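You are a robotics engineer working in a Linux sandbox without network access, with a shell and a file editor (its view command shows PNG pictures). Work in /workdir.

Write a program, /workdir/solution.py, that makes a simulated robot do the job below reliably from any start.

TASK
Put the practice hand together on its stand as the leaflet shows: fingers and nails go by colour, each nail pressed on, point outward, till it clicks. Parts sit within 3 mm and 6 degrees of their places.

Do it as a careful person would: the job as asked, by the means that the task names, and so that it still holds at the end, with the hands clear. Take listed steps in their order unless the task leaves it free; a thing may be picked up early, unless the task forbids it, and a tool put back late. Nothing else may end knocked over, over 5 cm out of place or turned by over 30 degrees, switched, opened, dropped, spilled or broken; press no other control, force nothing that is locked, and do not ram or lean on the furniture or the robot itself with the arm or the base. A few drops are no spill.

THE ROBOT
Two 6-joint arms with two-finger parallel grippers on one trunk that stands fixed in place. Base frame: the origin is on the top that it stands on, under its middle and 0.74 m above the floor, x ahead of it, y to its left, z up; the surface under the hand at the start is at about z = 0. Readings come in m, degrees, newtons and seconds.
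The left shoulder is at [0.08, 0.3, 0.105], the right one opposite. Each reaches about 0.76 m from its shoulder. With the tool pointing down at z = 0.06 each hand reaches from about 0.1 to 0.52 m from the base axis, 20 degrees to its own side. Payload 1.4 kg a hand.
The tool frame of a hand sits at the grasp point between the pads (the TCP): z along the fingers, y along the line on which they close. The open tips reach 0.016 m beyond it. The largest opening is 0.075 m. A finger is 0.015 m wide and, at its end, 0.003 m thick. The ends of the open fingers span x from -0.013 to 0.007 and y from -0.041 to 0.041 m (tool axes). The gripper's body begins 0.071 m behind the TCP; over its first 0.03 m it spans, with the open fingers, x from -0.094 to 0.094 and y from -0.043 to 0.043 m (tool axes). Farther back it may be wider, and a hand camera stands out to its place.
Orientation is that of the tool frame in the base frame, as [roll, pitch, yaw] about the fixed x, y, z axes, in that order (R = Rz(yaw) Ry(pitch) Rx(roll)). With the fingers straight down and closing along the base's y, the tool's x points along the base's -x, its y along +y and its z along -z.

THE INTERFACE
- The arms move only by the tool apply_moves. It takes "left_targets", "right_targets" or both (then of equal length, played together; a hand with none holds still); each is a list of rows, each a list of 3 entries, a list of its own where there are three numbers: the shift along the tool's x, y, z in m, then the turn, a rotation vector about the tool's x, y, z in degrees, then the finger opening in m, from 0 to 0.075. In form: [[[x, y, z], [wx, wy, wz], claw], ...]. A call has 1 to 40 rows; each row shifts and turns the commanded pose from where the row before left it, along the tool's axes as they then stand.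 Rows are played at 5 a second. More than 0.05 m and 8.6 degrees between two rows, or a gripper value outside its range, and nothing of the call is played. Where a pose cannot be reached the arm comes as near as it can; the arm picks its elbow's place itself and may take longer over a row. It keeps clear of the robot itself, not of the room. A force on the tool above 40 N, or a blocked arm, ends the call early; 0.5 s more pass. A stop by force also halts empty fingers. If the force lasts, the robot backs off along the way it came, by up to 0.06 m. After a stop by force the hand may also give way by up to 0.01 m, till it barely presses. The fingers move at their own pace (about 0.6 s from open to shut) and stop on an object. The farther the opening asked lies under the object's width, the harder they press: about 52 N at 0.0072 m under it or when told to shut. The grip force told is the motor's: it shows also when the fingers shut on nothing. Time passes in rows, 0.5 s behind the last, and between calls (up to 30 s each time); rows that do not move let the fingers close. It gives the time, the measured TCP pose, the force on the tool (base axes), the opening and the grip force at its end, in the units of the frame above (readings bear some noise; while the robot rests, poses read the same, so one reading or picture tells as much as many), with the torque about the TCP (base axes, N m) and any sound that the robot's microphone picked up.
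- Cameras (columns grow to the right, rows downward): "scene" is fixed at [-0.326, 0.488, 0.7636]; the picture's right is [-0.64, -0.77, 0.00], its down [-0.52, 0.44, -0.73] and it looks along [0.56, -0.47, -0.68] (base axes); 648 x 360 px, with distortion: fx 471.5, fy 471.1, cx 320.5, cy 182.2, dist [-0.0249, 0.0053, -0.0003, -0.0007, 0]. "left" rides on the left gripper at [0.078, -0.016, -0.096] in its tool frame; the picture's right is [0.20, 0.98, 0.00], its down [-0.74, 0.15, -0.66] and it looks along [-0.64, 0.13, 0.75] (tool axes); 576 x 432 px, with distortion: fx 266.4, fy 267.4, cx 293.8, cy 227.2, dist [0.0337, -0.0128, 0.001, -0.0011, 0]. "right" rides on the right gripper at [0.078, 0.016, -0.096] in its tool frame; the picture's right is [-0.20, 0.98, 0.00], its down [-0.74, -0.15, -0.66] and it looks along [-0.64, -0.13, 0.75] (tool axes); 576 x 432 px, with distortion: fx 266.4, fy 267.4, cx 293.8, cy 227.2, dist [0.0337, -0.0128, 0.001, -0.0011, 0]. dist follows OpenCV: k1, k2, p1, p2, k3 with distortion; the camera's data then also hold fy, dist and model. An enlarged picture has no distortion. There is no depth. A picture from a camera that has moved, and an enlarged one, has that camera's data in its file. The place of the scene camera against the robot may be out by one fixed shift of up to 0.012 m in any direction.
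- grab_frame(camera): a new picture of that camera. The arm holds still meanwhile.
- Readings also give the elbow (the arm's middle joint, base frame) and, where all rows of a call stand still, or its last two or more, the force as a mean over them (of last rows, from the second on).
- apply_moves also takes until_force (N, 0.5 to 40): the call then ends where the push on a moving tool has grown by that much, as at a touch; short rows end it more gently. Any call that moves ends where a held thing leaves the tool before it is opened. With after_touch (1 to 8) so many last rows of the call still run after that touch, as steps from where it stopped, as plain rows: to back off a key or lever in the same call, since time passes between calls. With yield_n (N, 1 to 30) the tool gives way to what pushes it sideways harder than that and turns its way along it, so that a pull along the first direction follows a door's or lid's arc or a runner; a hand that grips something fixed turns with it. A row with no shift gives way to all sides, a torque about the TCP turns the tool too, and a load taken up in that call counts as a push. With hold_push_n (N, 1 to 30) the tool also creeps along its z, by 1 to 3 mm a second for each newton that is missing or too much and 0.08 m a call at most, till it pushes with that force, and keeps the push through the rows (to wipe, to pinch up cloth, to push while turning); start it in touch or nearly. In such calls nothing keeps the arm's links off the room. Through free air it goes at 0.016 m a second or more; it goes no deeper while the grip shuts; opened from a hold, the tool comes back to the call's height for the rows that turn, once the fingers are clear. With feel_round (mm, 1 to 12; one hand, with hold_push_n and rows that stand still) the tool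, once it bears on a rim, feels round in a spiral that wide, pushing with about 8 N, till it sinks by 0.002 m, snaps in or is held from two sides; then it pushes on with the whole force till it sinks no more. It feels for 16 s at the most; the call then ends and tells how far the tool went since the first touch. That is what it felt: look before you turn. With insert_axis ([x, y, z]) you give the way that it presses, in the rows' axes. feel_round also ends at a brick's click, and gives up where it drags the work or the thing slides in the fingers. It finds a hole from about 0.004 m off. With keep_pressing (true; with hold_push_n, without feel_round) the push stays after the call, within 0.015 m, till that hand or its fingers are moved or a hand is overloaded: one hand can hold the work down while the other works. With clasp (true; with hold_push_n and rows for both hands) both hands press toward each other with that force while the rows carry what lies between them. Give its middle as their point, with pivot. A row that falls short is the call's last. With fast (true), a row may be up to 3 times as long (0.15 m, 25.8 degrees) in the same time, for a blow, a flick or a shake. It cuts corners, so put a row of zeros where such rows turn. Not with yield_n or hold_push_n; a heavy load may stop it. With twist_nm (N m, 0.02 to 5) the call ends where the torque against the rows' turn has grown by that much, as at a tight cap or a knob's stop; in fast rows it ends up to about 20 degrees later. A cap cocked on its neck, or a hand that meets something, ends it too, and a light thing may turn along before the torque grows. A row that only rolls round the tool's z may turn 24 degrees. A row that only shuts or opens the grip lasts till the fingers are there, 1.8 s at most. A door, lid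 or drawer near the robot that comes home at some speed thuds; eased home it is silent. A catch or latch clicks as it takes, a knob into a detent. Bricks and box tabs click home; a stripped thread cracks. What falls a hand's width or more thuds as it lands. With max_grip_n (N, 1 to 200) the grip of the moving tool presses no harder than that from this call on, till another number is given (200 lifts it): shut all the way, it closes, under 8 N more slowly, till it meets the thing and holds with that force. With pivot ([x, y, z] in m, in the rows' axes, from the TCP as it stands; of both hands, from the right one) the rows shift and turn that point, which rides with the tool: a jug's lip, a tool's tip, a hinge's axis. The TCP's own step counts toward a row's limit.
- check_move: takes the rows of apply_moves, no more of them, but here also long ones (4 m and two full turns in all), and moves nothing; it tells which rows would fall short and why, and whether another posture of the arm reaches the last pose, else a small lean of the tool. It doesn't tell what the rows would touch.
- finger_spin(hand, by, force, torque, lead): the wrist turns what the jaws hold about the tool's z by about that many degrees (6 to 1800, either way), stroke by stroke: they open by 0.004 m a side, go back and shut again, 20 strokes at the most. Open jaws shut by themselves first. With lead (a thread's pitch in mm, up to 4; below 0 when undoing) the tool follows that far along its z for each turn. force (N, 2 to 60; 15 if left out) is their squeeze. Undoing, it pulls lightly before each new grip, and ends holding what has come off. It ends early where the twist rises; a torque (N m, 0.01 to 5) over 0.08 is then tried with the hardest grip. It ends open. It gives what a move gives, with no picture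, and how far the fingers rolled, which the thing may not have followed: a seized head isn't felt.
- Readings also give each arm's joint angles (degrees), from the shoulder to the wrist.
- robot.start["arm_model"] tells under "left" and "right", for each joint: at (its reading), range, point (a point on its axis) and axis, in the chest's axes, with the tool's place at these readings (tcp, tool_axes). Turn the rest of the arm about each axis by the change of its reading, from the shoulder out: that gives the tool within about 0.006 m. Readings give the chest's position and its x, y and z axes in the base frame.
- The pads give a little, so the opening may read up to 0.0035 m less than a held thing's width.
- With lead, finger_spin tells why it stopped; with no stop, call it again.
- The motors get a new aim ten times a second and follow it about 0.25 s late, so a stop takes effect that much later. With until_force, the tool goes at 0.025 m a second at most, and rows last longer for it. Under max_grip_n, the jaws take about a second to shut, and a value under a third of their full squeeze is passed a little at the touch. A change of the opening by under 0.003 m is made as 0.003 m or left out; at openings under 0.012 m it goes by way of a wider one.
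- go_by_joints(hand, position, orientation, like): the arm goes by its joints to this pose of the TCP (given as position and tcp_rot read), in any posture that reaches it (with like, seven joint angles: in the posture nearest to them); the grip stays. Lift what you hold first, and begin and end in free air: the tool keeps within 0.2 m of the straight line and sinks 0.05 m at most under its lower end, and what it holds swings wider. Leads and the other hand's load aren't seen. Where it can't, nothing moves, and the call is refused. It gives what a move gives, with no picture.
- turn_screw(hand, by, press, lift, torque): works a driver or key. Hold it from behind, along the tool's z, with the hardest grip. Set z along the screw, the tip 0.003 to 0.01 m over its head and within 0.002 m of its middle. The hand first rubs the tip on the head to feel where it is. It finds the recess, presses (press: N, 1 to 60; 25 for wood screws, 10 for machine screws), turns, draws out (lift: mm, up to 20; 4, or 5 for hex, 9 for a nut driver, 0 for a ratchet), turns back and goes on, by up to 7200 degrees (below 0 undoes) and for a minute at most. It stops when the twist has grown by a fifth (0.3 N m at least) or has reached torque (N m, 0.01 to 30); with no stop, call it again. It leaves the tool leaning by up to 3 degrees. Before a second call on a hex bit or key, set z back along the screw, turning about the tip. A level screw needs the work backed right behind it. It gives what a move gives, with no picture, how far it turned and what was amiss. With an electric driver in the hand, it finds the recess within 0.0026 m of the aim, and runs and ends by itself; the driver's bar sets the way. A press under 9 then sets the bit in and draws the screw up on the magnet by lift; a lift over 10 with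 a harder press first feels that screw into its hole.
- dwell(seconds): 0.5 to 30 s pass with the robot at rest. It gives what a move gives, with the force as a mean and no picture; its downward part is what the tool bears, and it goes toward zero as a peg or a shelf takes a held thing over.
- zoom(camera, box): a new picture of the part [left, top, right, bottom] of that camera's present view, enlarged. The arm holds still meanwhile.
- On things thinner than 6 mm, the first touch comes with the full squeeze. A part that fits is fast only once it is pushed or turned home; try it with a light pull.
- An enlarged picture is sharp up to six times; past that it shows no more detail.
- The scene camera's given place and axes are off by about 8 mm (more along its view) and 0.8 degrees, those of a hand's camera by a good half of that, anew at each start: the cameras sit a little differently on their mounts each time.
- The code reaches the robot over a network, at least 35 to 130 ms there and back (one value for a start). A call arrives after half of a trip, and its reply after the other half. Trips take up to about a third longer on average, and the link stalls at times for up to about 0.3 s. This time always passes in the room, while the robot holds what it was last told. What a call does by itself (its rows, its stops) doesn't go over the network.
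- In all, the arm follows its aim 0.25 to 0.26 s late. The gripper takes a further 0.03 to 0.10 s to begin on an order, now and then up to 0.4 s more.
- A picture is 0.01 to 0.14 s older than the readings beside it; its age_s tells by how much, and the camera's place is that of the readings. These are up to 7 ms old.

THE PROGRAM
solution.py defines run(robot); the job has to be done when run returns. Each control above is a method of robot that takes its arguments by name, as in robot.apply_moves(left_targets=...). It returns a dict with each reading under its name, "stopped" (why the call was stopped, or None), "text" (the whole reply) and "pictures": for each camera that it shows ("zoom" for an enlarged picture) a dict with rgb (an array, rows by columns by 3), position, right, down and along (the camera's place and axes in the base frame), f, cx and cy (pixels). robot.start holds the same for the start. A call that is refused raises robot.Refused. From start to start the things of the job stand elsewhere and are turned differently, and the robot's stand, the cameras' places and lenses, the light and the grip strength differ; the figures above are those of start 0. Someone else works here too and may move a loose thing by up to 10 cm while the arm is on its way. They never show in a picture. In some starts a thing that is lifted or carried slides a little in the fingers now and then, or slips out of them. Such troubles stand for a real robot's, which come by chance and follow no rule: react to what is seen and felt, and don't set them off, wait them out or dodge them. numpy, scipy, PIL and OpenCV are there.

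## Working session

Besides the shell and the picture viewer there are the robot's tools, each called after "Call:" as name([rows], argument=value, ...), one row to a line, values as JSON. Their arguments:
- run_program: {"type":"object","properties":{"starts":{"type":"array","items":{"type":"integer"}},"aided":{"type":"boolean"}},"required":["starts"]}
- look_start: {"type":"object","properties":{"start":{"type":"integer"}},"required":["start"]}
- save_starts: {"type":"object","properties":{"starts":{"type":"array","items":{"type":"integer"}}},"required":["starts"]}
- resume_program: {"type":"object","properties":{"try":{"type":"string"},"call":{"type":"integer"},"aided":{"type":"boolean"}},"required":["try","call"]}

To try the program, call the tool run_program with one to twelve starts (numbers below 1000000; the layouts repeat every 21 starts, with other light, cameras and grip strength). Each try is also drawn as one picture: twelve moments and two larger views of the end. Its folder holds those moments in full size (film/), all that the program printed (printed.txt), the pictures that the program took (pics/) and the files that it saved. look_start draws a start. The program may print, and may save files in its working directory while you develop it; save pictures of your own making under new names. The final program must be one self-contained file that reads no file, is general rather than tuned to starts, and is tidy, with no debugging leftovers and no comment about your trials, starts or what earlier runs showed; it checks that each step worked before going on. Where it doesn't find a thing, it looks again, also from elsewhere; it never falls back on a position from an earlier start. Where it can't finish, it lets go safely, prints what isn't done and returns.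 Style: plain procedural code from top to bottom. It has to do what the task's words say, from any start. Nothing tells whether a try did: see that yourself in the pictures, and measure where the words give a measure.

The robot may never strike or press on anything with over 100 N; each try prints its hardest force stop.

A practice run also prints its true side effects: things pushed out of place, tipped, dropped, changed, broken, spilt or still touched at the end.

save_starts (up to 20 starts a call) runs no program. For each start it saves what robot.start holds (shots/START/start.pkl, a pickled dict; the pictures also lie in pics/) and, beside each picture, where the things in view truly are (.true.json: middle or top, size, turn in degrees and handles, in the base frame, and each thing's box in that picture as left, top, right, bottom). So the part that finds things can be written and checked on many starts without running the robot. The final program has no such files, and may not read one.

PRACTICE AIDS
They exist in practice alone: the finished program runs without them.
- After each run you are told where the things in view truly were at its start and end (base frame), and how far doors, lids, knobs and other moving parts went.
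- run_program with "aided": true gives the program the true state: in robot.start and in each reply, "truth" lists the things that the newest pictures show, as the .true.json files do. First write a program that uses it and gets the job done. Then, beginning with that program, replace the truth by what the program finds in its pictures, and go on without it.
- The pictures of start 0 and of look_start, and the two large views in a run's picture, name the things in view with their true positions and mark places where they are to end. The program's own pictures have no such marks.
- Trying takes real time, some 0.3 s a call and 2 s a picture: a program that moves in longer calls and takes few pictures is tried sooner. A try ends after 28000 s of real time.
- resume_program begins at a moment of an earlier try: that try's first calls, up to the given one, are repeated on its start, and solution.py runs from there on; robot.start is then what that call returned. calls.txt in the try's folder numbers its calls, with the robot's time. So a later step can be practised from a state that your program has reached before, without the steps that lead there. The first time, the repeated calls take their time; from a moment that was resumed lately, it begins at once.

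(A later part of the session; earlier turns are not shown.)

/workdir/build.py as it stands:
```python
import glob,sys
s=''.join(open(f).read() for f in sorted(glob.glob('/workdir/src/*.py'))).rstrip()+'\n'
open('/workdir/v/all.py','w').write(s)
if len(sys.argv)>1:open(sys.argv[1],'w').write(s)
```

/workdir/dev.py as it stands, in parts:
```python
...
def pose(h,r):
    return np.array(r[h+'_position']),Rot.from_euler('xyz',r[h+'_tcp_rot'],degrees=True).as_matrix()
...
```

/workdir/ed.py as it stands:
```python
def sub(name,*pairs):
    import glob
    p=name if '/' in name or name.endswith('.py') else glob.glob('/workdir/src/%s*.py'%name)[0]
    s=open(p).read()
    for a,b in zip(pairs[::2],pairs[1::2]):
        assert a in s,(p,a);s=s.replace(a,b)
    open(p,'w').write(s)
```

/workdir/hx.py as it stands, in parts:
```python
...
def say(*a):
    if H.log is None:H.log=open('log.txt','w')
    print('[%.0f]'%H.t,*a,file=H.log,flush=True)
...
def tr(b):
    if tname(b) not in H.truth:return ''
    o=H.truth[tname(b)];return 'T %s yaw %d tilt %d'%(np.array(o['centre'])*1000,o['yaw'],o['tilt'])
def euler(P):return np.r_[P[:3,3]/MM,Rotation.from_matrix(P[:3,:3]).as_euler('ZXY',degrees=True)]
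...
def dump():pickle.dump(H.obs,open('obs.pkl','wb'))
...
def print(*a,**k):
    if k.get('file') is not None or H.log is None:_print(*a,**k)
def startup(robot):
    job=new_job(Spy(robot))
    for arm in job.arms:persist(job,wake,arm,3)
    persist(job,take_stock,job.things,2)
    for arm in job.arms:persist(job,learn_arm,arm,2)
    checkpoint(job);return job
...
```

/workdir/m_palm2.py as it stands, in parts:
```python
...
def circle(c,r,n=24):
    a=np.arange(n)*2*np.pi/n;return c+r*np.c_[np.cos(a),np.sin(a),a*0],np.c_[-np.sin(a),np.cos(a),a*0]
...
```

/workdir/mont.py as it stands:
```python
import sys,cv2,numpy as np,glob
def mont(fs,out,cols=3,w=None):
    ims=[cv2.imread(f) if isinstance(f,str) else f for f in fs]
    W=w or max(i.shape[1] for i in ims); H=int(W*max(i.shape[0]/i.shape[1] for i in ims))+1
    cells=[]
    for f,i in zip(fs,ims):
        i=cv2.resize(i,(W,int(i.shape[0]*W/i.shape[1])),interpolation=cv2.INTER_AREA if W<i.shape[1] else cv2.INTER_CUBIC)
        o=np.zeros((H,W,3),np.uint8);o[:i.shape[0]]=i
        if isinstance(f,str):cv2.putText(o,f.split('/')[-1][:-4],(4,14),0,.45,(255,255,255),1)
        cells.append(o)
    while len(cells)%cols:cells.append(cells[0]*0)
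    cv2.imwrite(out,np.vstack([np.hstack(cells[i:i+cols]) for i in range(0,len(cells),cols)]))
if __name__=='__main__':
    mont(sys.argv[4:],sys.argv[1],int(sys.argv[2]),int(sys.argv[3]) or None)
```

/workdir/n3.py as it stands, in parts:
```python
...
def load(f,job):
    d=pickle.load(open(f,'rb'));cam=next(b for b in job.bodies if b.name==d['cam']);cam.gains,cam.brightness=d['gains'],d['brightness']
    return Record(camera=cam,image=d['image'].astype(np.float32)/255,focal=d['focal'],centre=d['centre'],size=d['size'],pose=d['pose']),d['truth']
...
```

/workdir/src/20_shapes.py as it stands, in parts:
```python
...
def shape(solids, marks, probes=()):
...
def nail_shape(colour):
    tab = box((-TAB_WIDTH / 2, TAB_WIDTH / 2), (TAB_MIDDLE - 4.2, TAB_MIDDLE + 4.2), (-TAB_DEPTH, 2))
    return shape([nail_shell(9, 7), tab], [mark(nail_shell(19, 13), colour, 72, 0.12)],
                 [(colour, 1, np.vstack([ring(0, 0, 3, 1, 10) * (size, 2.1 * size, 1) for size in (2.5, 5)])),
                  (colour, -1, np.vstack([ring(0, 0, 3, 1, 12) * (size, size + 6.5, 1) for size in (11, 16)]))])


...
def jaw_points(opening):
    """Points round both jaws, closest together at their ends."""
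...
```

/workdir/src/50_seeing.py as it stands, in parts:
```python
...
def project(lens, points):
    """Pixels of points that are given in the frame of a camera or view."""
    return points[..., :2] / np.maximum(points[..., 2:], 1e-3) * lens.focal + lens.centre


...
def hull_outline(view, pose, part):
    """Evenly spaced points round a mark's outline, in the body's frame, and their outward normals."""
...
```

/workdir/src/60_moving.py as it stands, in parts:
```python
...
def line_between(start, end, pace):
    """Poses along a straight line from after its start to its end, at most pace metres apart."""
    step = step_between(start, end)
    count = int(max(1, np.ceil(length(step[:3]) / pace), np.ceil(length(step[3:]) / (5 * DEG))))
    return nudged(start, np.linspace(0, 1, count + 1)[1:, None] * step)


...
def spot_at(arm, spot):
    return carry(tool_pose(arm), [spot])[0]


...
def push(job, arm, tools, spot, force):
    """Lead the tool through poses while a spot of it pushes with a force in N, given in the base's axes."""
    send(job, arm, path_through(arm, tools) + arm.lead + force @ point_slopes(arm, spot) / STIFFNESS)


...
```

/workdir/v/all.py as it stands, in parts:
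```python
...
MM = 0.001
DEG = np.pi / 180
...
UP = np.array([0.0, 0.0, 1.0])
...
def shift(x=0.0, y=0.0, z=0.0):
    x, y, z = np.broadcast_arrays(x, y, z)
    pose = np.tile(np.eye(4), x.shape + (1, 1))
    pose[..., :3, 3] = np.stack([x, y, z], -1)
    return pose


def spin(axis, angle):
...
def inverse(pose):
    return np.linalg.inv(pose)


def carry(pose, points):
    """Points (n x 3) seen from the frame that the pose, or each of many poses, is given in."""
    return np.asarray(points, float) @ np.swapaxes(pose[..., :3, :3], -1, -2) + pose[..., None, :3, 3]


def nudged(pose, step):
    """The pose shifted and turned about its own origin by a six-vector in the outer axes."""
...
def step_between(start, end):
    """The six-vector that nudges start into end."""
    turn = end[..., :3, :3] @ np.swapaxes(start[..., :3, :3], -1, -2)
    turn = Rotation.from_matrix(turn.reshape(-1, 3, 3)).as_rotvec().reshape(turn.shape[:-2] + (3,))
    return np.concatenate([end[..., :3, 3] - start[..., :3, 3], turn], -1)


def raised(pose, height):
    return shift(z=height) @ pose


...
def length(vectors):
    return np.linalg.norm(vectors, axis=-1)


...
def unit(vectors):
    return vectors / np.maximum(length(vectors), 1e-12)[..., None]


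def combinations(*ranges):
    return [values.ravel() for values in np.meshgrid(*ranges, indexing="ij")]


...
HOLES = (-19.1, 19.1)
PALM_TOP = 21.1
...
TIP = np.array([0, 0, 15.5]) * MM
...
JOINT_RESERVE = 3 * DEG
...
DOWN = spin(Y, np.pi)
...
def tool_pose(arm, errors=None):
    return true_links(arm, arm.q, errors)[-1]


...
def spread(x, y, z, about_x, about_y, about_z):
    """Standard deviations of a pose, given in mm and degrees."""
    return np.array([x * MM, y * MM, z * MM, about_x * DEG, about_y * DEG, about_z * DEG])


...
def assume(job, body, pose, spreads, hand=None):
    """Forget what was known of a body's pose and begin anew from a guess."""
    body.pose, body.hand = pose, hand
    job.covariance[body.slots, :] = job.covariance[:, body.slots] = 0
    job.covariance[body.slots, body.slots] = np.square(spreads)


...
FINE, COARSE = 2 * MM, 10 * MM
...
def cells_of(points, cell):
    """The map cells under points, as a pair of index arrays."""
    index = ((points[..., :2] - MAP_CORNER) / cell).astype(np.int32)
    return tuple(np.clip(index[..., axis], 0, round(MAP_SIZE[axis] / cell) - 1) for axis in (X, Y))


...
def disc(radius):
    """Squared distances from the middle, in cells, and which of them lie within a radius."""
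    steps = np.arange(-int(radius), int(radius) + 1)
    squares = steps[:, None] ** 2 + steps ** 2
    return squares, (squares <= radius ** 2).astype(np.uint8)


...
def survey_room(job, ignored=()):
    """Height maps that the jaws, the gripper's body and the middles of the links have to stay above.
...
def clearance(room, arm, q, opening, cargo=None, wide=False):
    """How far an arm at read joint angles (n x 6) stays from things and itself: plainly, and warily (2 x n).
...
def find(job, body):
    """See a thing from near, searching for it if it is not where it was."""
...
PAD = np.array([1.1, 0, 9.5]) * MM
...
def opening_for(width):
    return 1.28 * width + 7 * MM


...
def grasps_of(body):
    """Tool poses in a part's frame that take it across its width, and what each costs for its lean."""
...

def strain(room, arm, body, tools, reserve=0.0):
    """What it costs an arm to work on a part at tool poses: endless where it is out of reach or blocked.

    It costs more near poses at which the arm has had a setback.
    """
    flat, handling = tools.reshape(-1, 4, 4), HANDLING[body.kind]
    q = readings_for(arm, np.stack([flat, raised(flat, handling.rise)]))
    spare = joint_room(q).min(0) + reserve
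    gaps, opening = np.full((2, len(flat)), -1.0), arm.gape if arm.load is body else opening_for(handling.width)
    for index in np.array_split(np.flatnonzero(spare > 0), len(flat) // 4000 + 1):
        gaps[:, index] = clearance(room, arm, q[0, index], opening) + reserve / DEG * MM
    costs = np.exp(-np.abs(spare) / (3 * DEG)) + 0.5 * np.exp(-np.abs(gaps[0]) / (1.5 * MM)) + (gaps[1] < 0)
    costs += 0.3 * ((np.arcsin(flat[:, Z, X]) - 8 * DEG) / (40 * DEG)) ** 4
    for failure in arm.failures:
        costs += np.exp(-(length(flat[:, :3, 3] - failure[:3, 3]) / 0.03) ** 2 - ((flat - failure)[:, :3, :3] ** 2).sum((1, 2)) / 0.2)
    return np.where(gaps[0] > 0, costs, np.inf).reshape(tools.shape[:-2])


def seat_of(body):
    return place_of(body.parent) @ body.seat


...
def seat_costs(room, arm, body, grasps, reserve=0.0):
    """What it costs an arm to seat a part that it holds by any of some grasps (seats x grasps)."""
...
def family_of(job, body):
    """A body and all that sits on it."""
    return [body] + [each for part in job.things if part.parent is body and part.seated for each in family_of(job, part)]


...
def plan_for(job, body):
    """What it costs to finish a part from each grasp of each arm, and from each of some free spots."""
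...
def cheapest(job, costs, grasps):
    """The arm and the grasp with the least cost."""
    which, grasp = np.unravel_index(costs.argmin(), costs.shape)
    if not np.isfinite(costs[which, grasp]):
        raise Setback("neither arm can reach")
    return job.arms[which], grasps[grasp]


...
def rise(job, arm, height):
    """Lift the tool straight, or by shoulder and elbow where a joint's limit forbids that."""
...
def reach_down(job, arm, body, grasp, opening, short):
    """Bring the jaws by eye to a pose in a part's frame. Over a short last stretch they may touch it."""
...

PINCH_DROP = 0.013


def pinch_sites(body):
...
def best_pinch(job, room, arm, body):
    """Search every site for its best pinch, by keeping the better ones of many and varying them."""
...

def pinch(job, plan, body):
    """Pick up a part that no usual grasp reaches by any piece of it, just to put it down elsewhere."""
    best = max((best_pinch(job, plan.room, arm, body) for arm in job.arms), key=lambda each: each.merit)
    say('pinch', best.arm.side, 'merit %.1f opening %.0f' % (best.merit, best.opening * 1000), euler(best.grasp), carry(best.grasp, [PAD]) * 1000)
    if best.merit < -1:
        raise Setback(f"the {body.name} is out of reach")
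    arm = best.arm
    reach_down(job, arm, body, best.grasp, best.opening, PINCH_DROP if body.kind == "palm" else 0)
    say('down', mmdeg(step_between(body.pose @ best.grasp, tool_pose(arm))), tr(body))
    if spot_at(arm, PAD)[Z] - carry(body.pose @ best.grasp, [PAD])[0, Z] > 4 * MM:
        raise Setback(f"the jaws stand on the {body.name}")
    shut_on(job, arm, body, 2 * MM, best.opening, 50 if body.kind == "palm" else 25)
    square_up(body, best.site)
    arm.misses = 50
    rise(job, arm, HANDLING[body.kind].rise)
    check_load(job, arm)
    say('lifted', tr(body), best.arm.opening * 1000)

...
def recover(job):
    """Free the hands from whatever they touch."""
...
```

```bash
cd /workdir && cat > n6.py <<'E'
import sys,glob,pickle
from hx import *
from scipy.optimize import least_squares
R=[]
for f in sorted(glob.glob('/workdir/runs/%s_start*/nails.pkl'%sys.argv[1])):
    for p in pickle.load(open(f,'rb')):
        if len(p['m'])<3:continue
        def res(x):
            E=nudged(np.eye(4),np.r_[0,0,0,x*DEG]);r=[]
            for m in p['m']:
                T=m['est']@E;r+=[np.degrees(np.arccos(T[2,2]))-m['tilt'],.5*((np.degrees(np.arctan2(T[1,0],T[0,0]))-m['yaw']+180)%360-180)*(m is p['m'][0])]
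            return r
        s=least_squares(res,np.zeros(3));p['err']=s.x;p['res']=np.abs(s.fun).max();p['f']=f[-13:-10]
        true=p['rel']@nudged(np.eye(4),np.r_[0,0,0,s.x*DEG]);p['true']=true
        p['phys']=step_between(np.eye(4),inverse(p['prior'])@true)[3:]/DEG
        R.append(p)
pickle.dump(R,open('/workdir/v/nails.pkl','wb'))
import builtins;P=builtins.print
def rms(k,sel):
    a=np.array([p[k] for p in R if sel(p)]);return 'n%2d mean %s sd %s'%(len(a),a.mean(0),a.std(0))
P(len(R),'res',np.percentile([p['res'] for p in R],[50,90,100]))
for key in('tilt','depth','lean','turn','sq','place','pretilt'):
    for v in sorted({p[key] for p in R}):P(key,v,'ERR',rms('err',lambda p:p[key]==v),'PHYS',rms('phys',lambda p:p[key]==v)[3:])
for p in R:
    if np.hypot(*p['err'][:2])>3.5:P(p['f'],p['n'],[float(p[k]) for k in('tilt','depth','lean','turn','sq','place')],'op%.1f'%(p['op']*1e3),'err',p['err'],'phys',p['phys'],'y%.1f'%(carry(p['pre'],[(0,-.0025,0)])[0,1]*1e3),'%.1f'%p['res'])
E
python3 n6.py 046; grep -a "SETBACK\|EXC" runs/046_start*/log.txt | sed 's/.*\] //' | cut -c1-70 | sort | uniq -c
```

```text
101 res [0.2 0.3 0.5]
tilt -27 ERR n15 mean [ 0.3 -0.1 -0.3] sd [0.9 0.9 0.7] PHYS  mean [ 0.5  0.4 -0.5] sd [1.  2.4 1. ]
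tilt -18 ERR n 9 mean [ 0.1  0.2 -0.1] sd [1.1 0.5 0.5] PHYS  mean [0.1 0.6 0.1] sd [1.1 1.7 0.7]
tilt -9 ERR n19 mean [-0.5 -0.4  0.1] sd [0.9 1.2 0.8] PHYS  mean [ 0.1 -0.6  0.3] sd [1.  3.2 0.5]
tilt 0 ERR n26 mean [-1.4 -0.7  0. ] sd [1.7 1.9 0.8] PHYS  mean [-0.9 -0.6  0.5] sd [1.6 3.5 0.6]
tilt 9 ERR n21 mean [-2.5 -1.8 -0.1] sd [1.9 3.8 1.2] PHYS  mean [-1.2 -0.5  0.3] sd [1.6 3.8 0.8]
tilt 18 ERR n11 mean [-3.8 -1.   0.1] sd [2.3 3.7 1. ] PHYS  mean [-0.5 -0.4  0.2] sd [1.5 3.5 0.5]
depth -2.0 ERR n21 mean [-1.3 -0.7  0.1] sd [2.4 1.9 1. ] PHYS  mean [-0.4 -0.4  0.3] sd [1.5 2.  0.6]
depth -0.8 ERR n62 mean [-1.3 -0.8 -0.1] sd [2.  2.8 0.9] PHYS  mean [-0.3 -0.3  0.2] sd [1.4 3.7 0.8]
depth -0.3 ERR n18 mean [-1.5 -0.4  0. ] sd [1.8 1.9 0.9] PHYS  mean [-0.8 -0.   0.1] sd [1.7 3.  0.7]
lean -8 ERR n16 mean [-1.3 -1.  -0.1] sd [2.  2.8 0.9] PHYS  mean [-0.5 -0.1 -0.1] sd [1.3 3.3 0.8]
lean 0 ERR n67 mean [-1.  -0.9  0. ] sd [1.8 2.5 0.9] PHYS  mean [-0.3 -0.5  0.2] sd [1.5 3.3 0.7]
lean 8 ERR n18 mean [-2.7  0.2 -0.2] sd [2.3 1.8 0.9] PHYS  mean [-0.9  0.4  0.6] sd [1.6 3.  0.6]
turn -90 ERR n70 mean [-2.  -1.1  0. ] sd [2.  2.9 1. ] PHYS  mean [-0.7 -0.5  0.3] sd [1.6 3.5 0.7]
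turn 90 ERR n31 mean [ 0.2  0.  -0.2] sd [0.8 0.8 0.6] PHYS  mean [ 0.2  0.3 -0.1] sd [1.1 2.6 0.9]
sq 25 ERR n33 mean [-1.1 -0.7 -0.2] sd [2.  2.8 0.8] PHYS  mean [-0.4 -0.6  0.1] sd [1.4 3.3 0.9]
sq 50 ERR n68 mean [-1.4 -0.8  0. ] sd [2.  2.3 1. ] PHYS  mean [-0.5 -0.1  0.2] sd [1.5 3.2 0.7]
place -2.5 ERR n44 mean [-1.4 -0.7  0. ] sd [2.1 2.4 0.9] PHYS  mean [-0.1  0.   0. ] sd [1.5 3.2 0.8]
place -1.5 ERR n57 mean [-1.3 -0.7 -0.1] sd [2.  2.5 0.9] PHYS  mean [-0.7 -0.5  0.3] sd [1.5 3.3 0.7]
pretilt 0 ERR n11 mean [-1.8 -0.3 -0.4] sd [2.2 1.1 0.7] PHYS  mean [-0.4 -0.   0.2] sd [0.8 1.3 0.5]
pretilt 24 ERR n89 mean [-1.3 -0.8  0. ] sd [2.  2.6 0.9] PHYS  mean [-0.4 -0.3  0.2] sd [1.6 3.4 0.8]
pretilt 42 ERR n 1 mean [-0.1  0.5 -0.4] sd [0. 0. 0.] PHYS  mean [ 0.6  1.3 -1. ] sd [0. 0. 0.]
483 63 [9.0, -0.8, 8.0, -90.0, 50.0, -1.5] op13.9 err [-3.2  1.5  2.1] phys [-0.6  0.5  1.6] y0.2 0.1
483 75 [9.0, -0.8, -8.0, -90.0, 50.0, -2.5] op13.9 err [-2.6 -4.   1.3] phys [-0.3 -2.   0.3] y-0.2 0.1
483 80 [9.0, -0.8, -8.0, -90.0, 25.0, -2.5] op14.2 err [-1.  -3.5 -0.2] phys [-1.1 -0.4  1.1] y-0.2 0.1
483 90 [0.0, -0.8, 8.0, -90.0, 25.0, -1.5] op14.2 err [-4.6 -2.1  0.2] phys [-5.  -1.6  1.5] y-0.0 0.1
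483 95 [18.0, -2.0, 0.0, -90.0, 50.0, -1.5] op13.9 err [-4.7 -4.9  1.7] phys [-0.9 -2.6  1.2] y0.3 0.1
486 42 [9.0, -0.8, 0.0, -90.0, 25.0, -2.5] op14.3 err [-4.6 -7.9  0.9] phys [-0.5 -7.9 -0.8] y-0.2 0.1
486 47 [18.0, -0.8, 0.0, -90.0, 50.0, -1.5] op13.8 err [-5.4 -2.4  1.7] phys [-0.   0.3  0.7] y-0.4 0.0
486 63 [18.0, -0.3, 8.0, -90.0, 50.0, -2.5] op13.9 err [-5.7 -0.2  0.8] phys [-1.8 -2.7 -0.1] y-0.0 0.0
486 73 [9.0, -0.8, 0.0, -90.0, 50.0, -1.5] op13.9 err [-1.7 -8.7  0.4] phys [-1.6 -5.3  0.9] y0.3 0.2
486 83 [9.0, -2.0, 0.0, -90.0, 50.0, -2.5] op13.7 err [-4.6 -2.7 -0.3] phys [-5.4 -0.2  0.2] y0.1 0.1
486 93 [0.0, -2.0, 8.0, -90.0, 25.0, -1.5] op14.3 err [-4.1  0.6  0.3] phys [-1.1  0.1 -0.6] y-0.1 0.1
486 98 [0.0, -0.3, 0.0, -90.0, 50.0, -1.5] op13.9 err [-2.4 -5.6  1.8] phys [-2.2 -6.4  0.5] y-0.1 0.1
491 38 [0.0, -2.0, 8.0, -90.0, 50.0, -1.5] op13.9 err [-5.9 -0.6  0. ] phys [-1.1 -2.2  1.2] y0.1 0.0
491 60 [9.0, -0.8, 8.0, -90.0, 50.0, -1.5] op13.9 err [-6.   1.3 -1.2] phys [-1.4  0.   0.7] y-0.3 0.4
491 70 [9.0, -0.8, -8.0, -90.0, 25.0, -2.5] op13.9 err [0.6 5.3 0. ] phys [-0.1  8.1  0.7] y1.4 0.1
491 92 [9.0, -0.8, 0.0, -90.0, 50.0, -1.5] op13.7 err [-2.  -8.6  0.7] phys [-2.6 -8.6  1.2] y0.4 0.1
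492 37 [18.0, -0.8, -8.0, -90.0, 25.0, -2.5] op14.3 err [-6.   1.4 -0.2] phys [-0.5  2.  -0.2] y-0.4 0.4
492 43 [9.0, -0.8, -8.0, -90.0, 50.0, -1.5] op14.6 err [-4.3  0.9 -0.8] phys [-3.1  3.  -0.9] y0.1 0.1
492 71 [9.0, -0.8, 0.0, -90.0, 50.0, -1.5] op14.3 err [-4.1  2.5 -1.2] phys [-2.2  3.1 -0.8] y0.4 0.0
492 87 [9.0, -0.3, 0.0, -90.0, 50.0, -1.5] op14.6 err [-4.  -1.4 -1. ] phys [-3.7  0.5 -0.8] y-0.2 0.2
493 44 [18.0, -2.0, 8.0, -90.0, 50.0, -1.5] op14.3 err [-3.8  0.9 -1.8] phys [-0.4 -0.5  0.3] y0.5 0.3
493 70 [9.0, -0.8, 0.0, -90.0, 25.0, -1.5] op14.5 err [-1.8 -5.6 -1.9] phys [-0.1 -2.4  0.6] y0.6 0.2
496 42 [0.0, -2.0, 0.0, -90.0, 50.0, -2.5] op14.0 err [-3.5 -0.4  0.5] phys [-0.2 -3.   0.3] y-0.5 0.1
496 56 [0.0, -0.8, 0.0, -90.0, 50.0, -2.5] op14.0 err [-3.1 -3.7 -0.3] phys [ 1.2 -7.9 -0. ] y-0.5 0.1
496 87 [18.0, -2.0, 0.0, -90.0, 25.0, -2.5] op14.3 err [ 0.5 -7.  -1.3] phys [ 2.  -2.8  0. ] y-0.2 0.0
501 44 [9.0, -0.8, -8.0, -90.0, 25.0, -2.5] op14.1 err [-1.4 -4.4 -1.9] phys [-1.2 -3.1  0.4] y0.1 0.3
501 70 [0.0, -0.3, 8.0, -90.0, 50.0, -1.5] op13.8 err [-2.1 -3.9 -0.8] phys [-3.7 -4.5  0.6] y-0.6 0.3
501 80 [18.0, -0.8, 0.0, -90.0, 50.0, -2.5] op13.9 err [-4.2  2.8  0.4] phys [0.3 6.1 1.1] y0.2 0.5
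501 101 [18.0, -0.8, 8.0, -90.0, 25.0, -2.5] op14.3 err [-6.3  5.  -0.3] phys [-2.6  4.5  0.3] y0.3 0.2
502 37 [9.0, -2.0, 0.0, -90.0, 50.0, -2.5] op13.6 err [-5.1 -1.   2.1] phys [-1.6  0.4  1.1] y0.3 0.3
502 66 [9.0, -0.8, 0.0, -90.0, 25.0, -1.5] op14.3 err [-2.   3.1  0.2] phys [0.1 3.1 1.2] y0.4 0.1
502 78 [18.0, -0.3, 0.0, -90.0, 50.0, -2.5] op14.0 err [-4.2  0.1  0.1] phys [-0.6  0.7  0. ] y-0.1 0.1
502 94 [18.0, -0.8, -8.0, -90.0, 50.0, -1.5] op13.6 err [-3.6 -7.2 -0.1] phys [-2.9 -6.6 -0.2] y0.4 0.1
502 99 [9.0, -0.8, 0.0, -90.0, 25.0, -1.5] op14.3 err [-0.6 -3.7 -1.1] phys [-1.1 -3.9 -0.5] y0.4 0.0
      1 SETBACK the green nail is not where it was
      1 SETBACK the jaws missed the red nail
      1 SETBACK the left arm cannot reach
      3 SETBACK the right arm cannot reach
```

```bash
cd /workdir && cat > n7.py <<'E'
import pickle,builtins
from hx import *
P=builtins.print
R=pickle.load(open('v/nails.pkl','rb'))
for turn in(-90,90):
    for t in(-27,-18,-9,0,9,18):
        a=np.array([p['err'] for p in R if p['turn']==turn and p['tilt']==t])
        if len(a):P(turn,t,len(a),a.mean(0),a.std(0))
ims=[]
for f,n in(('486',73),('491',92),('486',47),('502',94),('501',101),('491',38)):
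    p=next(p for p in R if p['f']==f and p['n']==n);d=pickle.load(open('runs/046_start%s/f%03d.pkl'%(f,n),'rb'))
    v=Record(**d);im=np.ascontiguousarray((255*(d['image'][:,:,::-1]/255.)**.75).astype(np.uint8))
    m=nail_shape('red').marks[0];pts,_=hull_outline(v,d['rel'],m)
    for u in project(v,carry(d['rel'],pts)):cv2.circle(im,tuple(int(x*8) for x in u),7,(0,255,255),-1,cv2.LINE_AA,3)
    cv2.imwrite('v/n%d.png'%len(ims),im);ims.append('v/n%d.png'%len(ims))
E
python3 n7.py; python3 mont.py v/a.png 3 560 v/n[0-5].png
```

```text
-90 -27 2 [-1.1 -0.4 -0.5] [0.7 0.7 0.6]
-90 -18 2 [-1.7  0.2 -0.6] [0.6 0.9 0.4]
-90 -9 16 [-0.5 -0.4  0.1] [0.9 1.3 0.9]
-90 0 20 [-1.6 -1.   0.1] [1.8 2.  0.9]
-90 9 19 [-2.8 -2.  -0. ] [1.7 3.9 1.2]
-90 18 11 [-3.8 -1.   0.1] [2.3 3.7 1. ]
90 -27 13 [ 0.5 -0.1 -0.2] [0.7 0.9 0.7]
90 -18 7 [0.6 0.2 0.1] [0.4 0.4 0.4]
90 -9 3 [-0.3 -0.6 -0.3] [0.8 0.2 0.2]
90 0 6 [-0.6  0.2 -0.1] [0.4 0.9 0.5]
90 9 2 [ 0.7  0.5 -0.9] [0.8 0.1 0.6]
```

View /workdir/v/a.png

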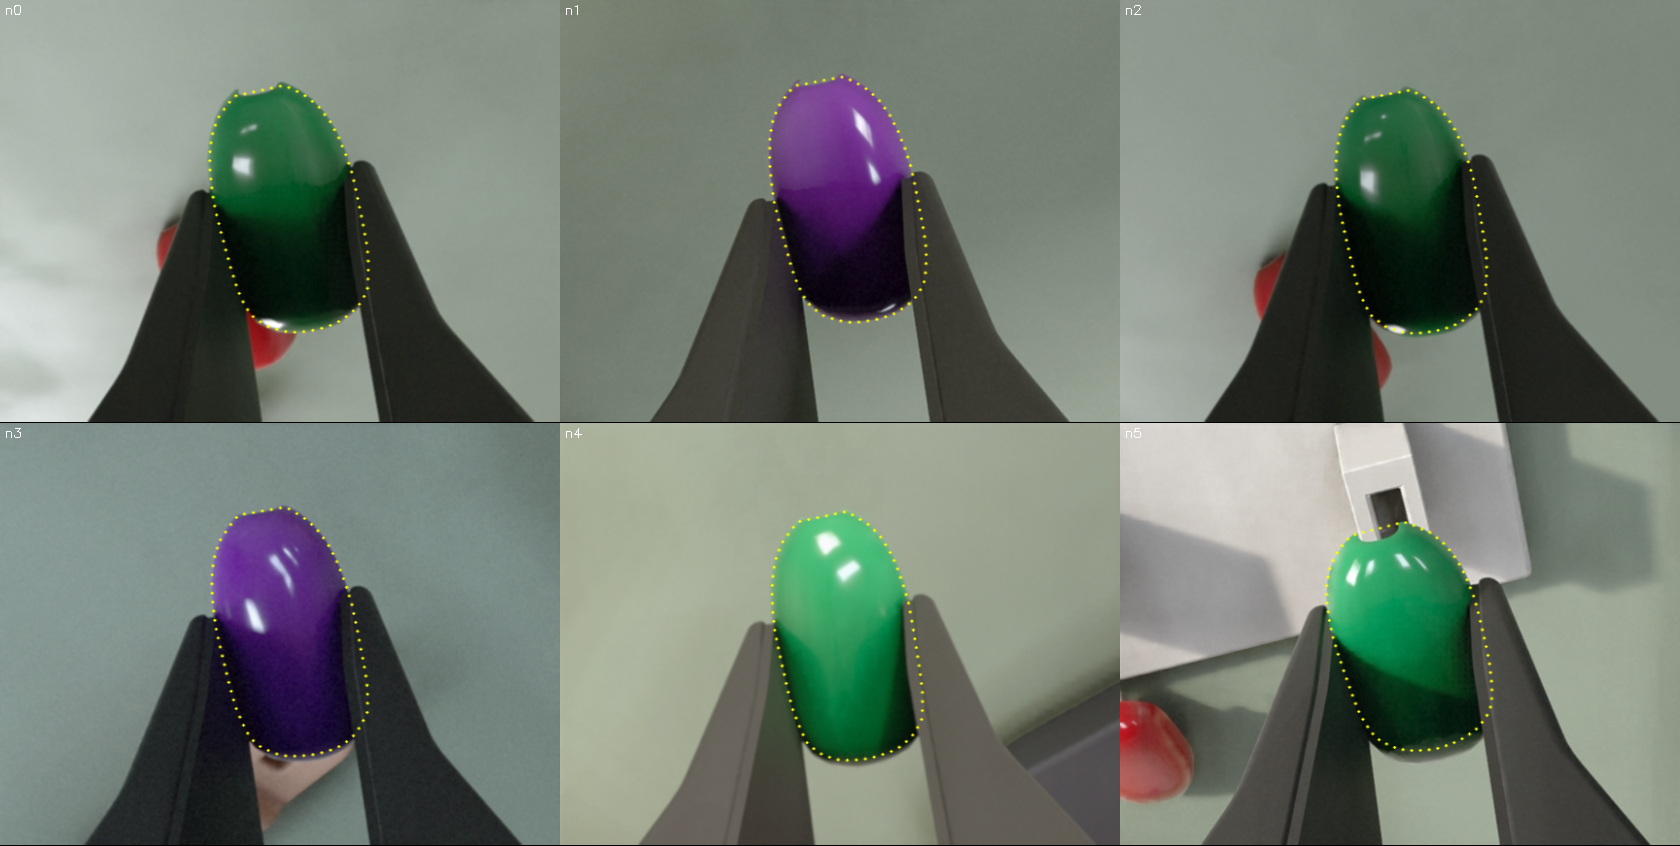

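```bash
cd /workdir && cat > e.py <<'E'
from ed import sub
sub('80','np.minimum(0.6 - 0.2 * np.abs(leans), -0.8) - np.abs(tilts) / 45','np.minimum(0.8 - 0.2 * np.abs(leans), -0.4) - np.abs(tilts) / 60',
'roll=4 * DEG','roll=2.5 * DEG',
'''        places, most_tilt, most_lean = (-2.5,), 54, 32
''','''        places, most_tilt, most_lean = (-2.5,), 54, 24
''',
'''    costs = (leans / (11 if body.kind == "nail" else 20)) ** 2 + np.abs(places - places[0]) / 60
''','''    costs = (0.4 * np.abs(leans / 8) ** 3 if body.kind == "nail" else (leans / 20) ** 2) + np.abs(places - places[0]) / 60
''',
'''    """What it costs an arm to seat a part that it holds by any of some grasps (seats x grasps)."""''',
'''    """What it costs an arm to seat a part that it holds by any of some grasps (seats x grasps).

    The camera should see the palm's or the finger's seat. How a nail lies in the jaws shows only from low down,
    and best from behind it.
    """''',
'''    fussiness = 1.2 if body.kind == "nail" else 0.3
    costs = costs[:, None] + fussiness * (((tilts - 5 * DEG) / (28 * DEG)) ** 2 + (leans / (20 * DEG)) ** 4)
    blind = grasps[:, Y, X] * (-1 if body.kind == "palm" else 1) > 0
    return costs + 0.4 * blind + strain(room, arm, body, tools, reserve)
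''','''    in_front = grasps[:, Y, X] > 0
    if body.kind == "nail":
        blind = 0.6 * (np.maximum(tilts / DEG + np.where(in_front, 9, -4), 0) / 9) ** 2
        awkward = (tilts / (32 * DEG)) ** 2 + (leans / (18 * DEG)) ** 4
    else:
        blind = 0.4 * (in_front != (body.kind == "palm"))
        awkward = 0.3 * (((tilts - 5 * DEG) / (28 * DEG)) ** 2 + (leans / (20 * DEG)) ** 4)
    return costs[:, None] + blind + awkward + strain(room, arm, body, tools, reserve)
''',
'''def best_hold(job, body):
    """The arm and the grasp that work best on a part at its seat."""
    grasps, room = grasps_of(body), survey_room(job, family_of(job, body) + [body.parent] * (body.kind == "nail"))
    costs = np.array([seat_costs(room, arm, body, grasps.tools, JOINT_RESERVE / 2)[2] + grasps.costs for arm in job.arms])
    return cheapest(job, costs, grasps.tools)


''','')
sub('85','''    """Push a nail that stands in its slot down until it clicks, with a corner of the shut jaws right over its tab."""
    arm, grasp = best_hold(job, body)
    if abs(grasp[Z, X]) < 0.1:
        grasp = grasp @ spin(Y, 7 * DEG)
    ends = carry(grasp, jaw_points(0.0))
    corner = ends[ends[:, Z] < ends[:, Z].min() + 0.3 * MM].mean(0)
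    grasp = shift(*np.array([0, TAB_MIDDLE, NAIL_TOP - 1]) * MM - corner) @ grasp
    reach_down(job, arm, body, grasp, 0.0, 4 * MM)
''','''    """Push a nail that stands in its slot down until it clicks, with the shut jaws right over its tab.

    Their end keeps the nail level where it lies flat along the nail's back; else a corner has to do.
    """
    turns, tilts, leans = combinations((-90, 90), np.arange(-45, 46, 9), np.arange(-32, 33, 4))
    tools = spin(Z, turns * DEG) @ spin(X, leans * DEG) @ DOWN @ spin(Y, tilts * DEG)
    ends = carry(tools, TIP + np.c_[1.1 + 5.5 * np.sign(-tilts), 1.5 * np.sign(-leans), 0 * tilts][:, None] * MM)[:, 0]
    tools = shift(0, TAB_MIDDLE * MM, NAIL_TOP * MM) @ spin(X, -1.5 * DEG) @ shift(*-ends.T) @ tools
    room, costs = survey_room(job, [body]), 3 * (tilts != 0) + (tilts / 30) ** 2 + (leans / 20) ** 2
    costs = [costs + strain(room, arm, body, seat_of(body) @ tools, JOINT_RESERVE / 2) for arm in job.arms]
    arm, tool = cheapest(job, np.array(costs), tools)
    say('press_home', arm.side, euler(tool))
    body.pose = nudged(body.pose, step_between(body.pose, seat_of(body)) * (0, 0, 0, 1, 1, 1))
    reach_down(job, arm, body, raised(tool, -MM), 0.0, 4 * MM)
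''','''    arm, grasp = best_hold(job, body)
    reach_down(job, arm, body, grasp, opening_for(HANDLING["finger"].width), 0)
''','''    grasps, room = grasps_of(body), survey_room(job, family_of(job, body))
    costs = [seat_costs(room, arm, body, grasps.tools, JOINT_RESERVE / 2)[2] + grasps.costs for arm in job.arms]
    arm, grasp = cheapest(job, np.array(costs), grasps.tools)
    reach_down(job, arm, body, grasp, opening_for(HANDLING["finger"].width), 0)
''')
E
python3 e.py; cat > o12.py <<'E'
import json,glob,numpy as np
for L in range(21):
    fs=sorted(glob.glob('/workdir/shots/%d/**/*.true.json'%L,recursive=True));T={}
    for f in fs:
        d=json.load(open(f));d=d if isinstance(d,list) else d.get('things',d)
        for o in d:T[o['name']]=o
    out=[]
    for n,o in T.items():
        if any(k in n for k in('palm','ball','nail')):
            c=np.array(o['centre'][:2]);r=[np.linalg.norm(c-(.06,y)) for y in(.3,-.3)]
            if min(r)>.54 or min(r)<.15 or np.linalg.norm(c)<.13:out.append('%s(%d,%d y%d r%d)'%(n.split()[0][:3]+n.split()[-1][0],*(c*1000),o['yaw'],min(r)*1000))
    print(L,' '.join(out))
E
python3 o12.py
```

```text
0 redt(146,213 y160 r122)
1 prap(712,81 y-6 r687) redt(40,122 y-101 r179) gref(92,-14 y-22 r287)
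2 prap(744,-133 y49 r704)
3 bluf(169,-258 y102 r116)
4 prap(752,102 y-128 r719) gref(81,156 y78 r145) yeln(90,78 y5 r224)
5 yelf(125,-2 y89 r305) purf(55,-113 y59 r187)
6 prap(736,-2 y46 r738) redt(150,-210 y40 r127) yeln(86,0 y163 r301)
7 prap(720,-30 y-162 r713) redt(40,78 y95 r222) gref(142,179 y-53 r146)
8 gref(144,-245 y21 r100) bluf(81,-20 y10 r280)
9 gref(-26,116 y-40 r203)
10 gref(29,-118 y86 r184) yeln(205,-319 y170 r146)
11 gref(208,-314 y154 r148)
12 redt(142,-277 y-2 r85)
13 redt(679,-539 y129 r663) gref(569,-578 y-88 r579) yeln(616,-529 y-162 r601)
14 prap(749,90 y-125 r720) gref(98,55 y-92 r247)
15 prap(753,42 y115 r739)
16 prap(749,-74 y-65 r725) gref(114,40 y5 r265)
17 yeln(718,-337 y110 r659) blun(599,-219 y-139 r545)
18 bluf(151,-243 y83 r107)
19 
20 
```

```bash
cd /workdir && cat > e.py <<'E'
from ed import sub
sub('80','def strain(room, arm, body, tools, reserve=0.0):','def strain(room, arm, body, tools, reserve=0.0, shut=False):',
'clearance(room, arm, q[0, index], opening)','clearance(room, arm, q[0, index], 0.0 if shut else opening)')
sub('85','seat_of(body) @ tools, JOINT_RESERVE / 2)','seat_of(body) @ tools, JOINT_RESERVE / 2, shut=True)')
sub('86','''def pinch(job, plan, body):''','''def slide_for(job, room, body):
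    """The shift along a clear stretch of table that brings a part nearest to an arm."""
    angles, spans = combinations(np.arange(0, 360, 5) * DEG, np.linspace(0.04, 0.16, 7))
    slides = spans[:, None] * np.c_[np.cos(angles), np.sin(angles), 0 * spans]
    swept = carry(body.pose, body.shape.points) + np.multiply.outer(np.linspace(0.15, 1.1, 12), slides)[:, :, None]
    crowded = cv2.dilate(((room.heights > 0) | ~job.table).astype(np.uint8), disc(8 * MM / FINE)[1])
    distances = np.min([length(body.pose[:3, 3] + slides - arm.foot) for arm in job.arms], 0)
    return slides[np.argmin(distances + crowded[cells_of(swept, FINE)].mean((0, 2)) * 100)]


def drag(job, plan, palm):
    """Slide the palm to a better place, with a corner of the shut jaws pressed into one of its holes."""
    slide, count = slide_for(job, plan.room, palm), 20000
    turns, leans, rolls = job.random.uniform((-np.pi, 0, -np.pi), (np.pi, 62 * DEG, np.pi), (count, 3)).T
    tools = spin(Z, turns) @ spin(X, leans) @ spin(Z, rolls) @ DOWN
    ends = carry(tools, jaw_points(0.0))
    ends = ends[np.arange(count), ends[..., Z].argmin(1)]
    tools = shift(0, job.random.choice(HOLES, count) * MM, (PALM_TOP - 2) * MM) @ shift(*-ends.T) @ tools
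    along = shift(*np.outer(slide, (0, 0.5, 1)))[:, None] @ palm.pose @ tools
    arm, tool = cheapest(job, np.array([strain(plan.room, each, palm, along, shut=True).sum(0) + leans for each in job.arms]), tools)
    say('drag', arm.side, slide * 1000, euler(tool), tr(palm))
    reach_down(job, arm, palm, tool, 0.0, 6 * MM)
    start, palm.seen = tool_pose(arm), False
    push(job, arm, [start] * 2, TIP, -DRAG_FORCE * UP)
    say('pressed', tr(palm), spot_at(arm, TIP) * 1000)
    push(job, arm, line_between(start, shift(*slide) @ start, 0.006), TIP, DRAG_FORCE * (0.4 * unit(slide) - UP))
    say('dragged', tr(palm), spot_at(arm, TIP) * 1000)
    push(job, arm, [tool_pose(arm)] * 2, TIP, 0 * UP)
    assume(job, palm, shift(*(tool_pose(arm) - start)[:2, 3]) @ palm.pose, spread(25, 25, 1, 1, 1, 15))
    rise(job, arm, 0.04)


def pinch(job, plan, body):''','''PINCH_DROP = 0.013
''','''PINCH_DROP = 0.013
DRAG_FORCE = 6
''')
E
python3 e.py && python3 build.py; cat > solution.py <<'E'
import sys; sys.path.insert(0,'/workdir')
import hx,traceback,pickle
from hx import *
def run(robot):
    job=startup(robot)
    try:
        find(job,job.stand)
        for k in range(3):
            find(job,job.palm);plan=plan_for(job,job.palm);b=job.palm
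            costs=plan.held+np.array([strain(plan.room,a,b,b.pose@plan.grasps) for a in job.arms])
            best=max((best_pinch(job,plan.room,a,b) for a in job.arms),key=lambda e:e.merit)
            say('STATE',euler(b.pose),tr(b),'cost',costs.min(),'merit %.1f'%best.merit,carry(best.grasp,[PAD])*1000)
            if np.isfinite(costs.min()):break
            try:drag(job,plan,b)
            except Setback as e:say('SETBACK',e);recover(job)
    except Exception:say('EXC',traceback.format_exc()[-1200:])
E
```

```text
(no output)
```

Call:
run_program(starts=[490,498,499], aided=true)

```text
start 490: the program ran to its end; ended at 264 s after 146 calls; force stops 0; side effects: none; picture: runs/047_start490/film.png
truly, at the start (base frame, m): hand stand middle [0.48, -0.054, 0.015], turned -1.0 degrees; practice palm middle [0.72, -0.03, 0.011], turned -162.0 degrees; red ball thumb middle [0.04, 0.078, 0.008], turned 95.0 degrees; yellow ball finger middle [0.289, 0.07, 0.008], turned 0.0 degrees; green ball finger middle [0.142, 0.179, 0.008], turned -53.0 degrees; blue ball finger middle [0.369, 0.141, 0.008], turned 115.0 degrees; purple ball finger middle [0.21, 0.059, 0.008], turned 169.0 degrees; red almond nail middle [0.293, 0.142, 0.006], turned -117.0 degrees; yellow almond nail middle [0.156, 0.01, 0.006], turned 57.0 degrees; green almond nail middle [0.339, 0.041, 0.006], turned -22.0 degrees; blue almond nail middle [0.238, -0.005, 0.006], turned 26.0 degrees; purple almond nail middle [0.174, -0.036, 0.005], turned -72.0 degrees; leaflet middle [0.59, -0.332, 0.133], turned 172.0 degrees; tip holder middle [0.217, -0.074, 0.01], turned -7.0 degrees
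truly, at the end (base frame, m): hand stand middle [0.48, -0.054, 0.015], turned -1.0 degrees; practice palm middle [0.636, 0.114, 0.011], turned -167.0 degrees; red ball thumb middle [0.04, 0.078, 0.008], turned 95.0 degrees; yellow ball finger middle [0.289, 0.07, 0.008], turned 0.0 degrees; green ball finger middle [0.142, 0.179, 0.008], turned -53.0 degrees; blue ball finger middle [0.369, 0.141, 0.008], turned 115.0 degrees; purple ball finger middle [0.21, 0.059, 0.008], turned 169.0 degrees; red almond nail middle [0.293, 0.142, 0.006], turned -117.0 degrees; yellow almond nail middle [0.156, 0.01, 0.006], turned 57.0 degrees; green almond nail middle [0.339, 0.041, 0.006], turned -22.0 degrees; blue almond nail middle [0.238, -0.005, 0.006], turned 26.0 degrees; purple almond nail middle [0.174, -0.036, 0.005], turned -72.0 degrees; tip holder middle [0.217, -0.074, 0.01], turned -7.0 degrees; art brush middle [-0.035, -0.405, 0.125], turned -85.0 degrees

start 498: the program ran to its end; ended at 283 s after 160 calls; force stops 0; side effects: none; picture: runs/047_start498/film.png
truly, at the start (base frame, m): hand stand middle [0.488, -0.037, 0.015], turned 5.0 degrees; practice palm middle [0.753, 0.042, 0.011], turned 115.0 degrees; red ball thumb middle [0.231, -0.161, 0.008], turned -89.0 degrees; yellow ball finger middle [0.317, 0.17, 0.008], turned 21.0 degrees; green ball finger middle [0.202, 0.166, 0.008], turned 75.0 degrees; blue ball finger middle [0.375, 0.158, 0.008], turned -13.0 degrees; purple ball finger middle [0.197, 0.032, 0.008], turned 32.0 degrees; red almond nail middle [0.321, -0.154, 0.006], turned 138.0 degrees; yellow almond nail middle [0.257, 0.083, 0.006], turned -43.0 degrees; green almond nail middle [0.33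, -0.009, 0.006], turned -147.0 degrees; blue almond nail middle [0.247, -0.113, 0.006], turned -116.0 degrees; purple almond nail middle [0.148, -0.178, 0.006], turned -81.0 degrees; leaflet middle [0.512, -0.32, 0.133], turned -176.0 degrees; tip holder middle [0.245, -0.047, 0.01], turned 0.0 degrees
truly, at the end (base frame, m): hand stand middle [0.488, -0.037, 0.015], turned 5.0 degrees; practice palm middle [0.599, 0.17, 0.011], turned 76.0 degrees; red ball thumb middle [0.231, -0.161, 0.008], turned -89.0 degrees; yellow ball finger middle [0.317, 0.17, 0.008], turned 21.0 degrees; green ball finger middle [0.202, 0.166, 0.008], turned 75.0 degrees; blue ball finger middle [0.375, 0.158, 0.008], turned -13.0 degrees; purple ball finger middle [0.197, 0.032, 0.008], turned 32.0 degrees; red almond nail middle [0.321, -0.154, 0.006], turned 138.0 degrees; yellow almond nail middle [0.257, 0.083, 0.006], turned -43.0 degrees; green almond nail middle [0.33, -0.009, 0.006], turned -147.0 degrees; blue almond nail middle [0.247, -0.113, 0.006], turned -116.0 degrees; purple almond nail middle [0.148, -0.178, 0.006], turned -81.0 degrees; tip holder middle [0.245, -0.047, 0.01], turned 0.0 degrees; leaflet middle [0.512, -0.32, 0.133], turned -176.0 degrees

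start 499: the program ran to its end; ended at 148 s after 93 calls; force stops 0; side effects: none; picture: runs/047_start499/film.png
truly, at the start (base frame, m): hand stand middle [0.492, -0.023, 0.015], turned 1.0 degrees; practice palm middle [0.749, -0.074, 0.011], turned -65.0 degrees; red ball thumb middle [0.113, 0.144, 0.008], turned -121.0 degrees; yellow ball finger middle [0.371, 0.189, 0.008], turned 17.0 degrees; green ball finger middle [0.114, 0.04, 0.008], turned 5.0 degrees; blue ball finger middle [0.338, 0.082, 0.008], turned -1.0 degrees; purple ball finger middle [0.208, 0.083, 0.008], turned 113.0 degrees; red almond nail middle [0.322, -0.136, 0.006], turned -23.0 degrees; yellow almond nail middle [0.2, -0.092, 0.006], turned 28.0 degrees; green almond nail middle [0.424, 0.148, 0.006], turned 11.0 degrees; blue almond nail middle [0.248, -0.123, 0.006], turned -18.0 degrees; purple almond nail middle [0.223, 0.152, 0.006], turned -30.0 degrees; leaflet middle [0.517, -0.346, 0.133], turned -174.0 degrees; tip holder middle [0.245, -0.047, 0.01], turned 0.0 degrees
truly, at the end (base frame, m): hand stand middle [0.492, -0.023, 0.015], turned 1.0 degrees; practice palm middle [0.68, -0.122, 0.011], turned -66.0 degrees; red ball thumb middle [0.113, 0.144, 0.008], turned -121.0 degrees; yellow ball finger middle [0.371, 0.189, 0.008], turned 17.0 degrees; green ball finger middle [0.114, 0.04, 0.008], turned 5.0 degrees; blue ball finger middle [0.338, 0.082, 0.008], turned -1.0 degrees; purple ball finger middle [0.208, 0.083, 0.008], turned 113.0 degrees; red almond nail middle [0.322, -0.136, 0.006], turned -23.0 degrees; yellow almond nail middle [0.2, -0.092, 0.006], turned 28.0 degrees; green almond nail middle [0.424, 0.148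, 0.006], turned 11.0 degrees; blue almond nail middle [0.248, -0.123, 0.006], turned -18.0 degrees; purple almond nail middle [0.223, 0.152, 0.006], turned -30.0 degrees; leaflet middle [0.517, -0.346, 0.133], turned -174.0 degrees; tip holder middle [0.245, -0.047, 0.01], turned 0.0 degrees
```

```bash
cd /workdir && for s in 490 498 499; do echo == $s; grep -a "STATE\|drag\|pressed\|SETBACK\|EXC\|Error\|STOP\|TEXT" runs/047_start$s/log.txt | sed 's/  */ /g' | cut -c1-190; done
```

```text
== 490
[158] STATE [ 731. -39.4 7.4 -163.1 -0.3 1.3] T [720. -30. 11.] yaw -162 tilt 0 cost inf merit 0.1 [[41. 47.1 15.9]]
[158] drag right [ -90. -107.2 0. ] [ 11.6 -16.7 31.6 91.5 50.9 162.2] T [720. -30. 11.] yaw -162 tilt 0
[165] SETBACK the palm is not where it was
[176] STATE [ 686.6 14.8 0.1 -165.8 -0.1 -0. ] T [689. 18. 11.] yaw -166 tilt 0 cost inf merit 0.7 [[25.2 57.8 14.8]]
[176] drag left [-80. 138.6 0. ] [ 5.4 -29.1 32. -117.6 -44.3 177.1] T [689. 18. 11.] yaw -166 tilt 0
[207] pressed T [689. 18. 10.] yaw -166 tilt 0 [684.5 40.1 20.5]
[213] dragged T [688. 20. 11.] yaw -165 tilt 0 [595.5 165. 0.6]
[230] STATE [ 682.5 17.2 0. -165.1 -0.1 0.1] T [688. 20. 11.] yaw -165 tilt 0 cost inf merit 0.7 [[25.2 57.8 14.6]]
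[230] drag left [-80. 138.6 0. ] [ 10.1 -19.4 32.1 -119.2 -43. -178.6] T [688. 20. 11.] yaw -165 tilt 0
[255] pressed T [688. 20. 10.] yaw -165 tilt 0 [677.8 30.6 19.8]
[261] dragged T [636. 114. 10.] yaw -167 tilt 0 [601. 152.9 19. ]
== 498
[144] STATE [745.9 46.6 -0. 115. -0.1 -0. ] T [753. 42. 11.] yaw 115 tilt 0 cost inf merit -0.4 [[41.4 48.4 17. ]]
[144] drag left [-113.1 113.1 0. ] [ 3.2 30.6 30.5 -25.6 -54. -169.4] T [753. 42. 11.] yaw 115 tilt 0
[168] pressed T [753. 42. 10.] yaw 115 tilt 0 [726.9 35.5 19.7]
[174] dragged T [726. 58. 11.] yaw 108 tilt 0 [605. 141.7 1.2]
[187] STATE [720.4 66. 0. 107.6 -0.1 -0.1] T [726. 58. 11.] yaw 108 tilt 0 cost inf merit 1.3 [[25.5 58.5 15.4]]
[187] drag left [-113.1 113.1 0. ] [ 3.2 27.9 32.6 -17.1 -42.9 -160.5] T [726. 58. 11.] yaw 108 tilt 0
[209] pressed T [726. 58. 10.] yaw 108 tilt 0 [701.5 55. 19.8]
[215] dragged T [670. 104. 11.] yaw 96 tilt 0 [583.3 161.8 2.7]
[251] STATE [665.2 111.2 0. 96. 0.1 0. ] T [670. 104. 11.] yaw 96 tilt 0 cost inf merit 1.6 [[ 2.5 66.4 14.2]]
[251] drag left [-102.8 122.6 0. ] [ -2.4 24.7 34.4 -4.3 -27.6 -172.2] T [670. 104. 11.] yaw 96 tilt 0
[274] pressed T [670. 104. 10.] yaw 96 tilt 0 [646.2 105.4 19.9]
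[280] dragged T [599. 170. 10.] yaw 76 tilt 0 [543.9 214.5 16.2]
== 499
[102] STATE [755.8 -79.3 0. -65.2 -0.1 -0. ] T [749. -74. 11.] yaw -65 tilt 0 cost inf merit 0.4 [[ -0. -69.4 15. ]]
[102] SETBACK neither arm can reach
[106] STATE [756. -79.3 0. -65.2 -0.1 -0. ] T [749. -74. 11.] yaw -65 tilt 0 cost inf merit 0.1 [[ -0. -69. 13.2]]
[106] drag right [-107.2 -90. 0. ] [ -2.2 -32.2 30.1 -12.1 58.1 157.2] T [749. -74. 11.] yaw -65 tilt 0
[118] pressed T [749. -74. 10.] yaw -65 tilt 0 [737.3 -93.2 18.5]
[123] dragged T [ 708. -102. 11.] yaw -66 tilt 0 [ 629.8 -175.8 -0.6]
[128] STATE [ 714. -106.6 0. -66.4 0. 0. ] T [ 708. -102. 11.] yaw -66 tilt 0 cost inf merit 2.2 [[ -0. -68.2 13.9]]
[128] drag right [-70.7 -70.7 0. ] [ -5. -30.5 31. -21.5 53.9 153.6] T [ 708. -102. 11.] yaw -66 tilt 0
[141] pressed T [ 708. -102. 11.] yaw -66 tilt 0 [ 694.5 -120.3 19.8]
[145] dragged T [ 680. -122. 10.] yaw -66 tilt 0 [ 626. -181.1 14.5]
```

```bash
cd /workdir && cat > e.py <<'E'
from ed import sub
sub('86','DRAG_FORCE = 6','DRAG_FORCE = 12','shift(*slide) @ start, 0.006), TIP, DRAG_FORCE * (0.4 * unit(slide) - UP))','shift(*slide) @ start, 0.005), TIP, -DRAG_FORCE * UP)',
'''    arm, tool = cheapest(job, np.array([strain(plan.room, each, palm, along, shut=True).sum(0) + leans for each in job.arms]), tools)
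''','''    costs = [strain(plan.room, arm, palm, along, JOINT_RESERVE / 2, shut=True).sum(0) + 4 * tools[:, Z, X] for arm in job.arms]
    arm, tool = cheapest(job, np.array(costs), tools)
''')
E
python3 e.py && python3 build.py
```

```text
(no output)
```

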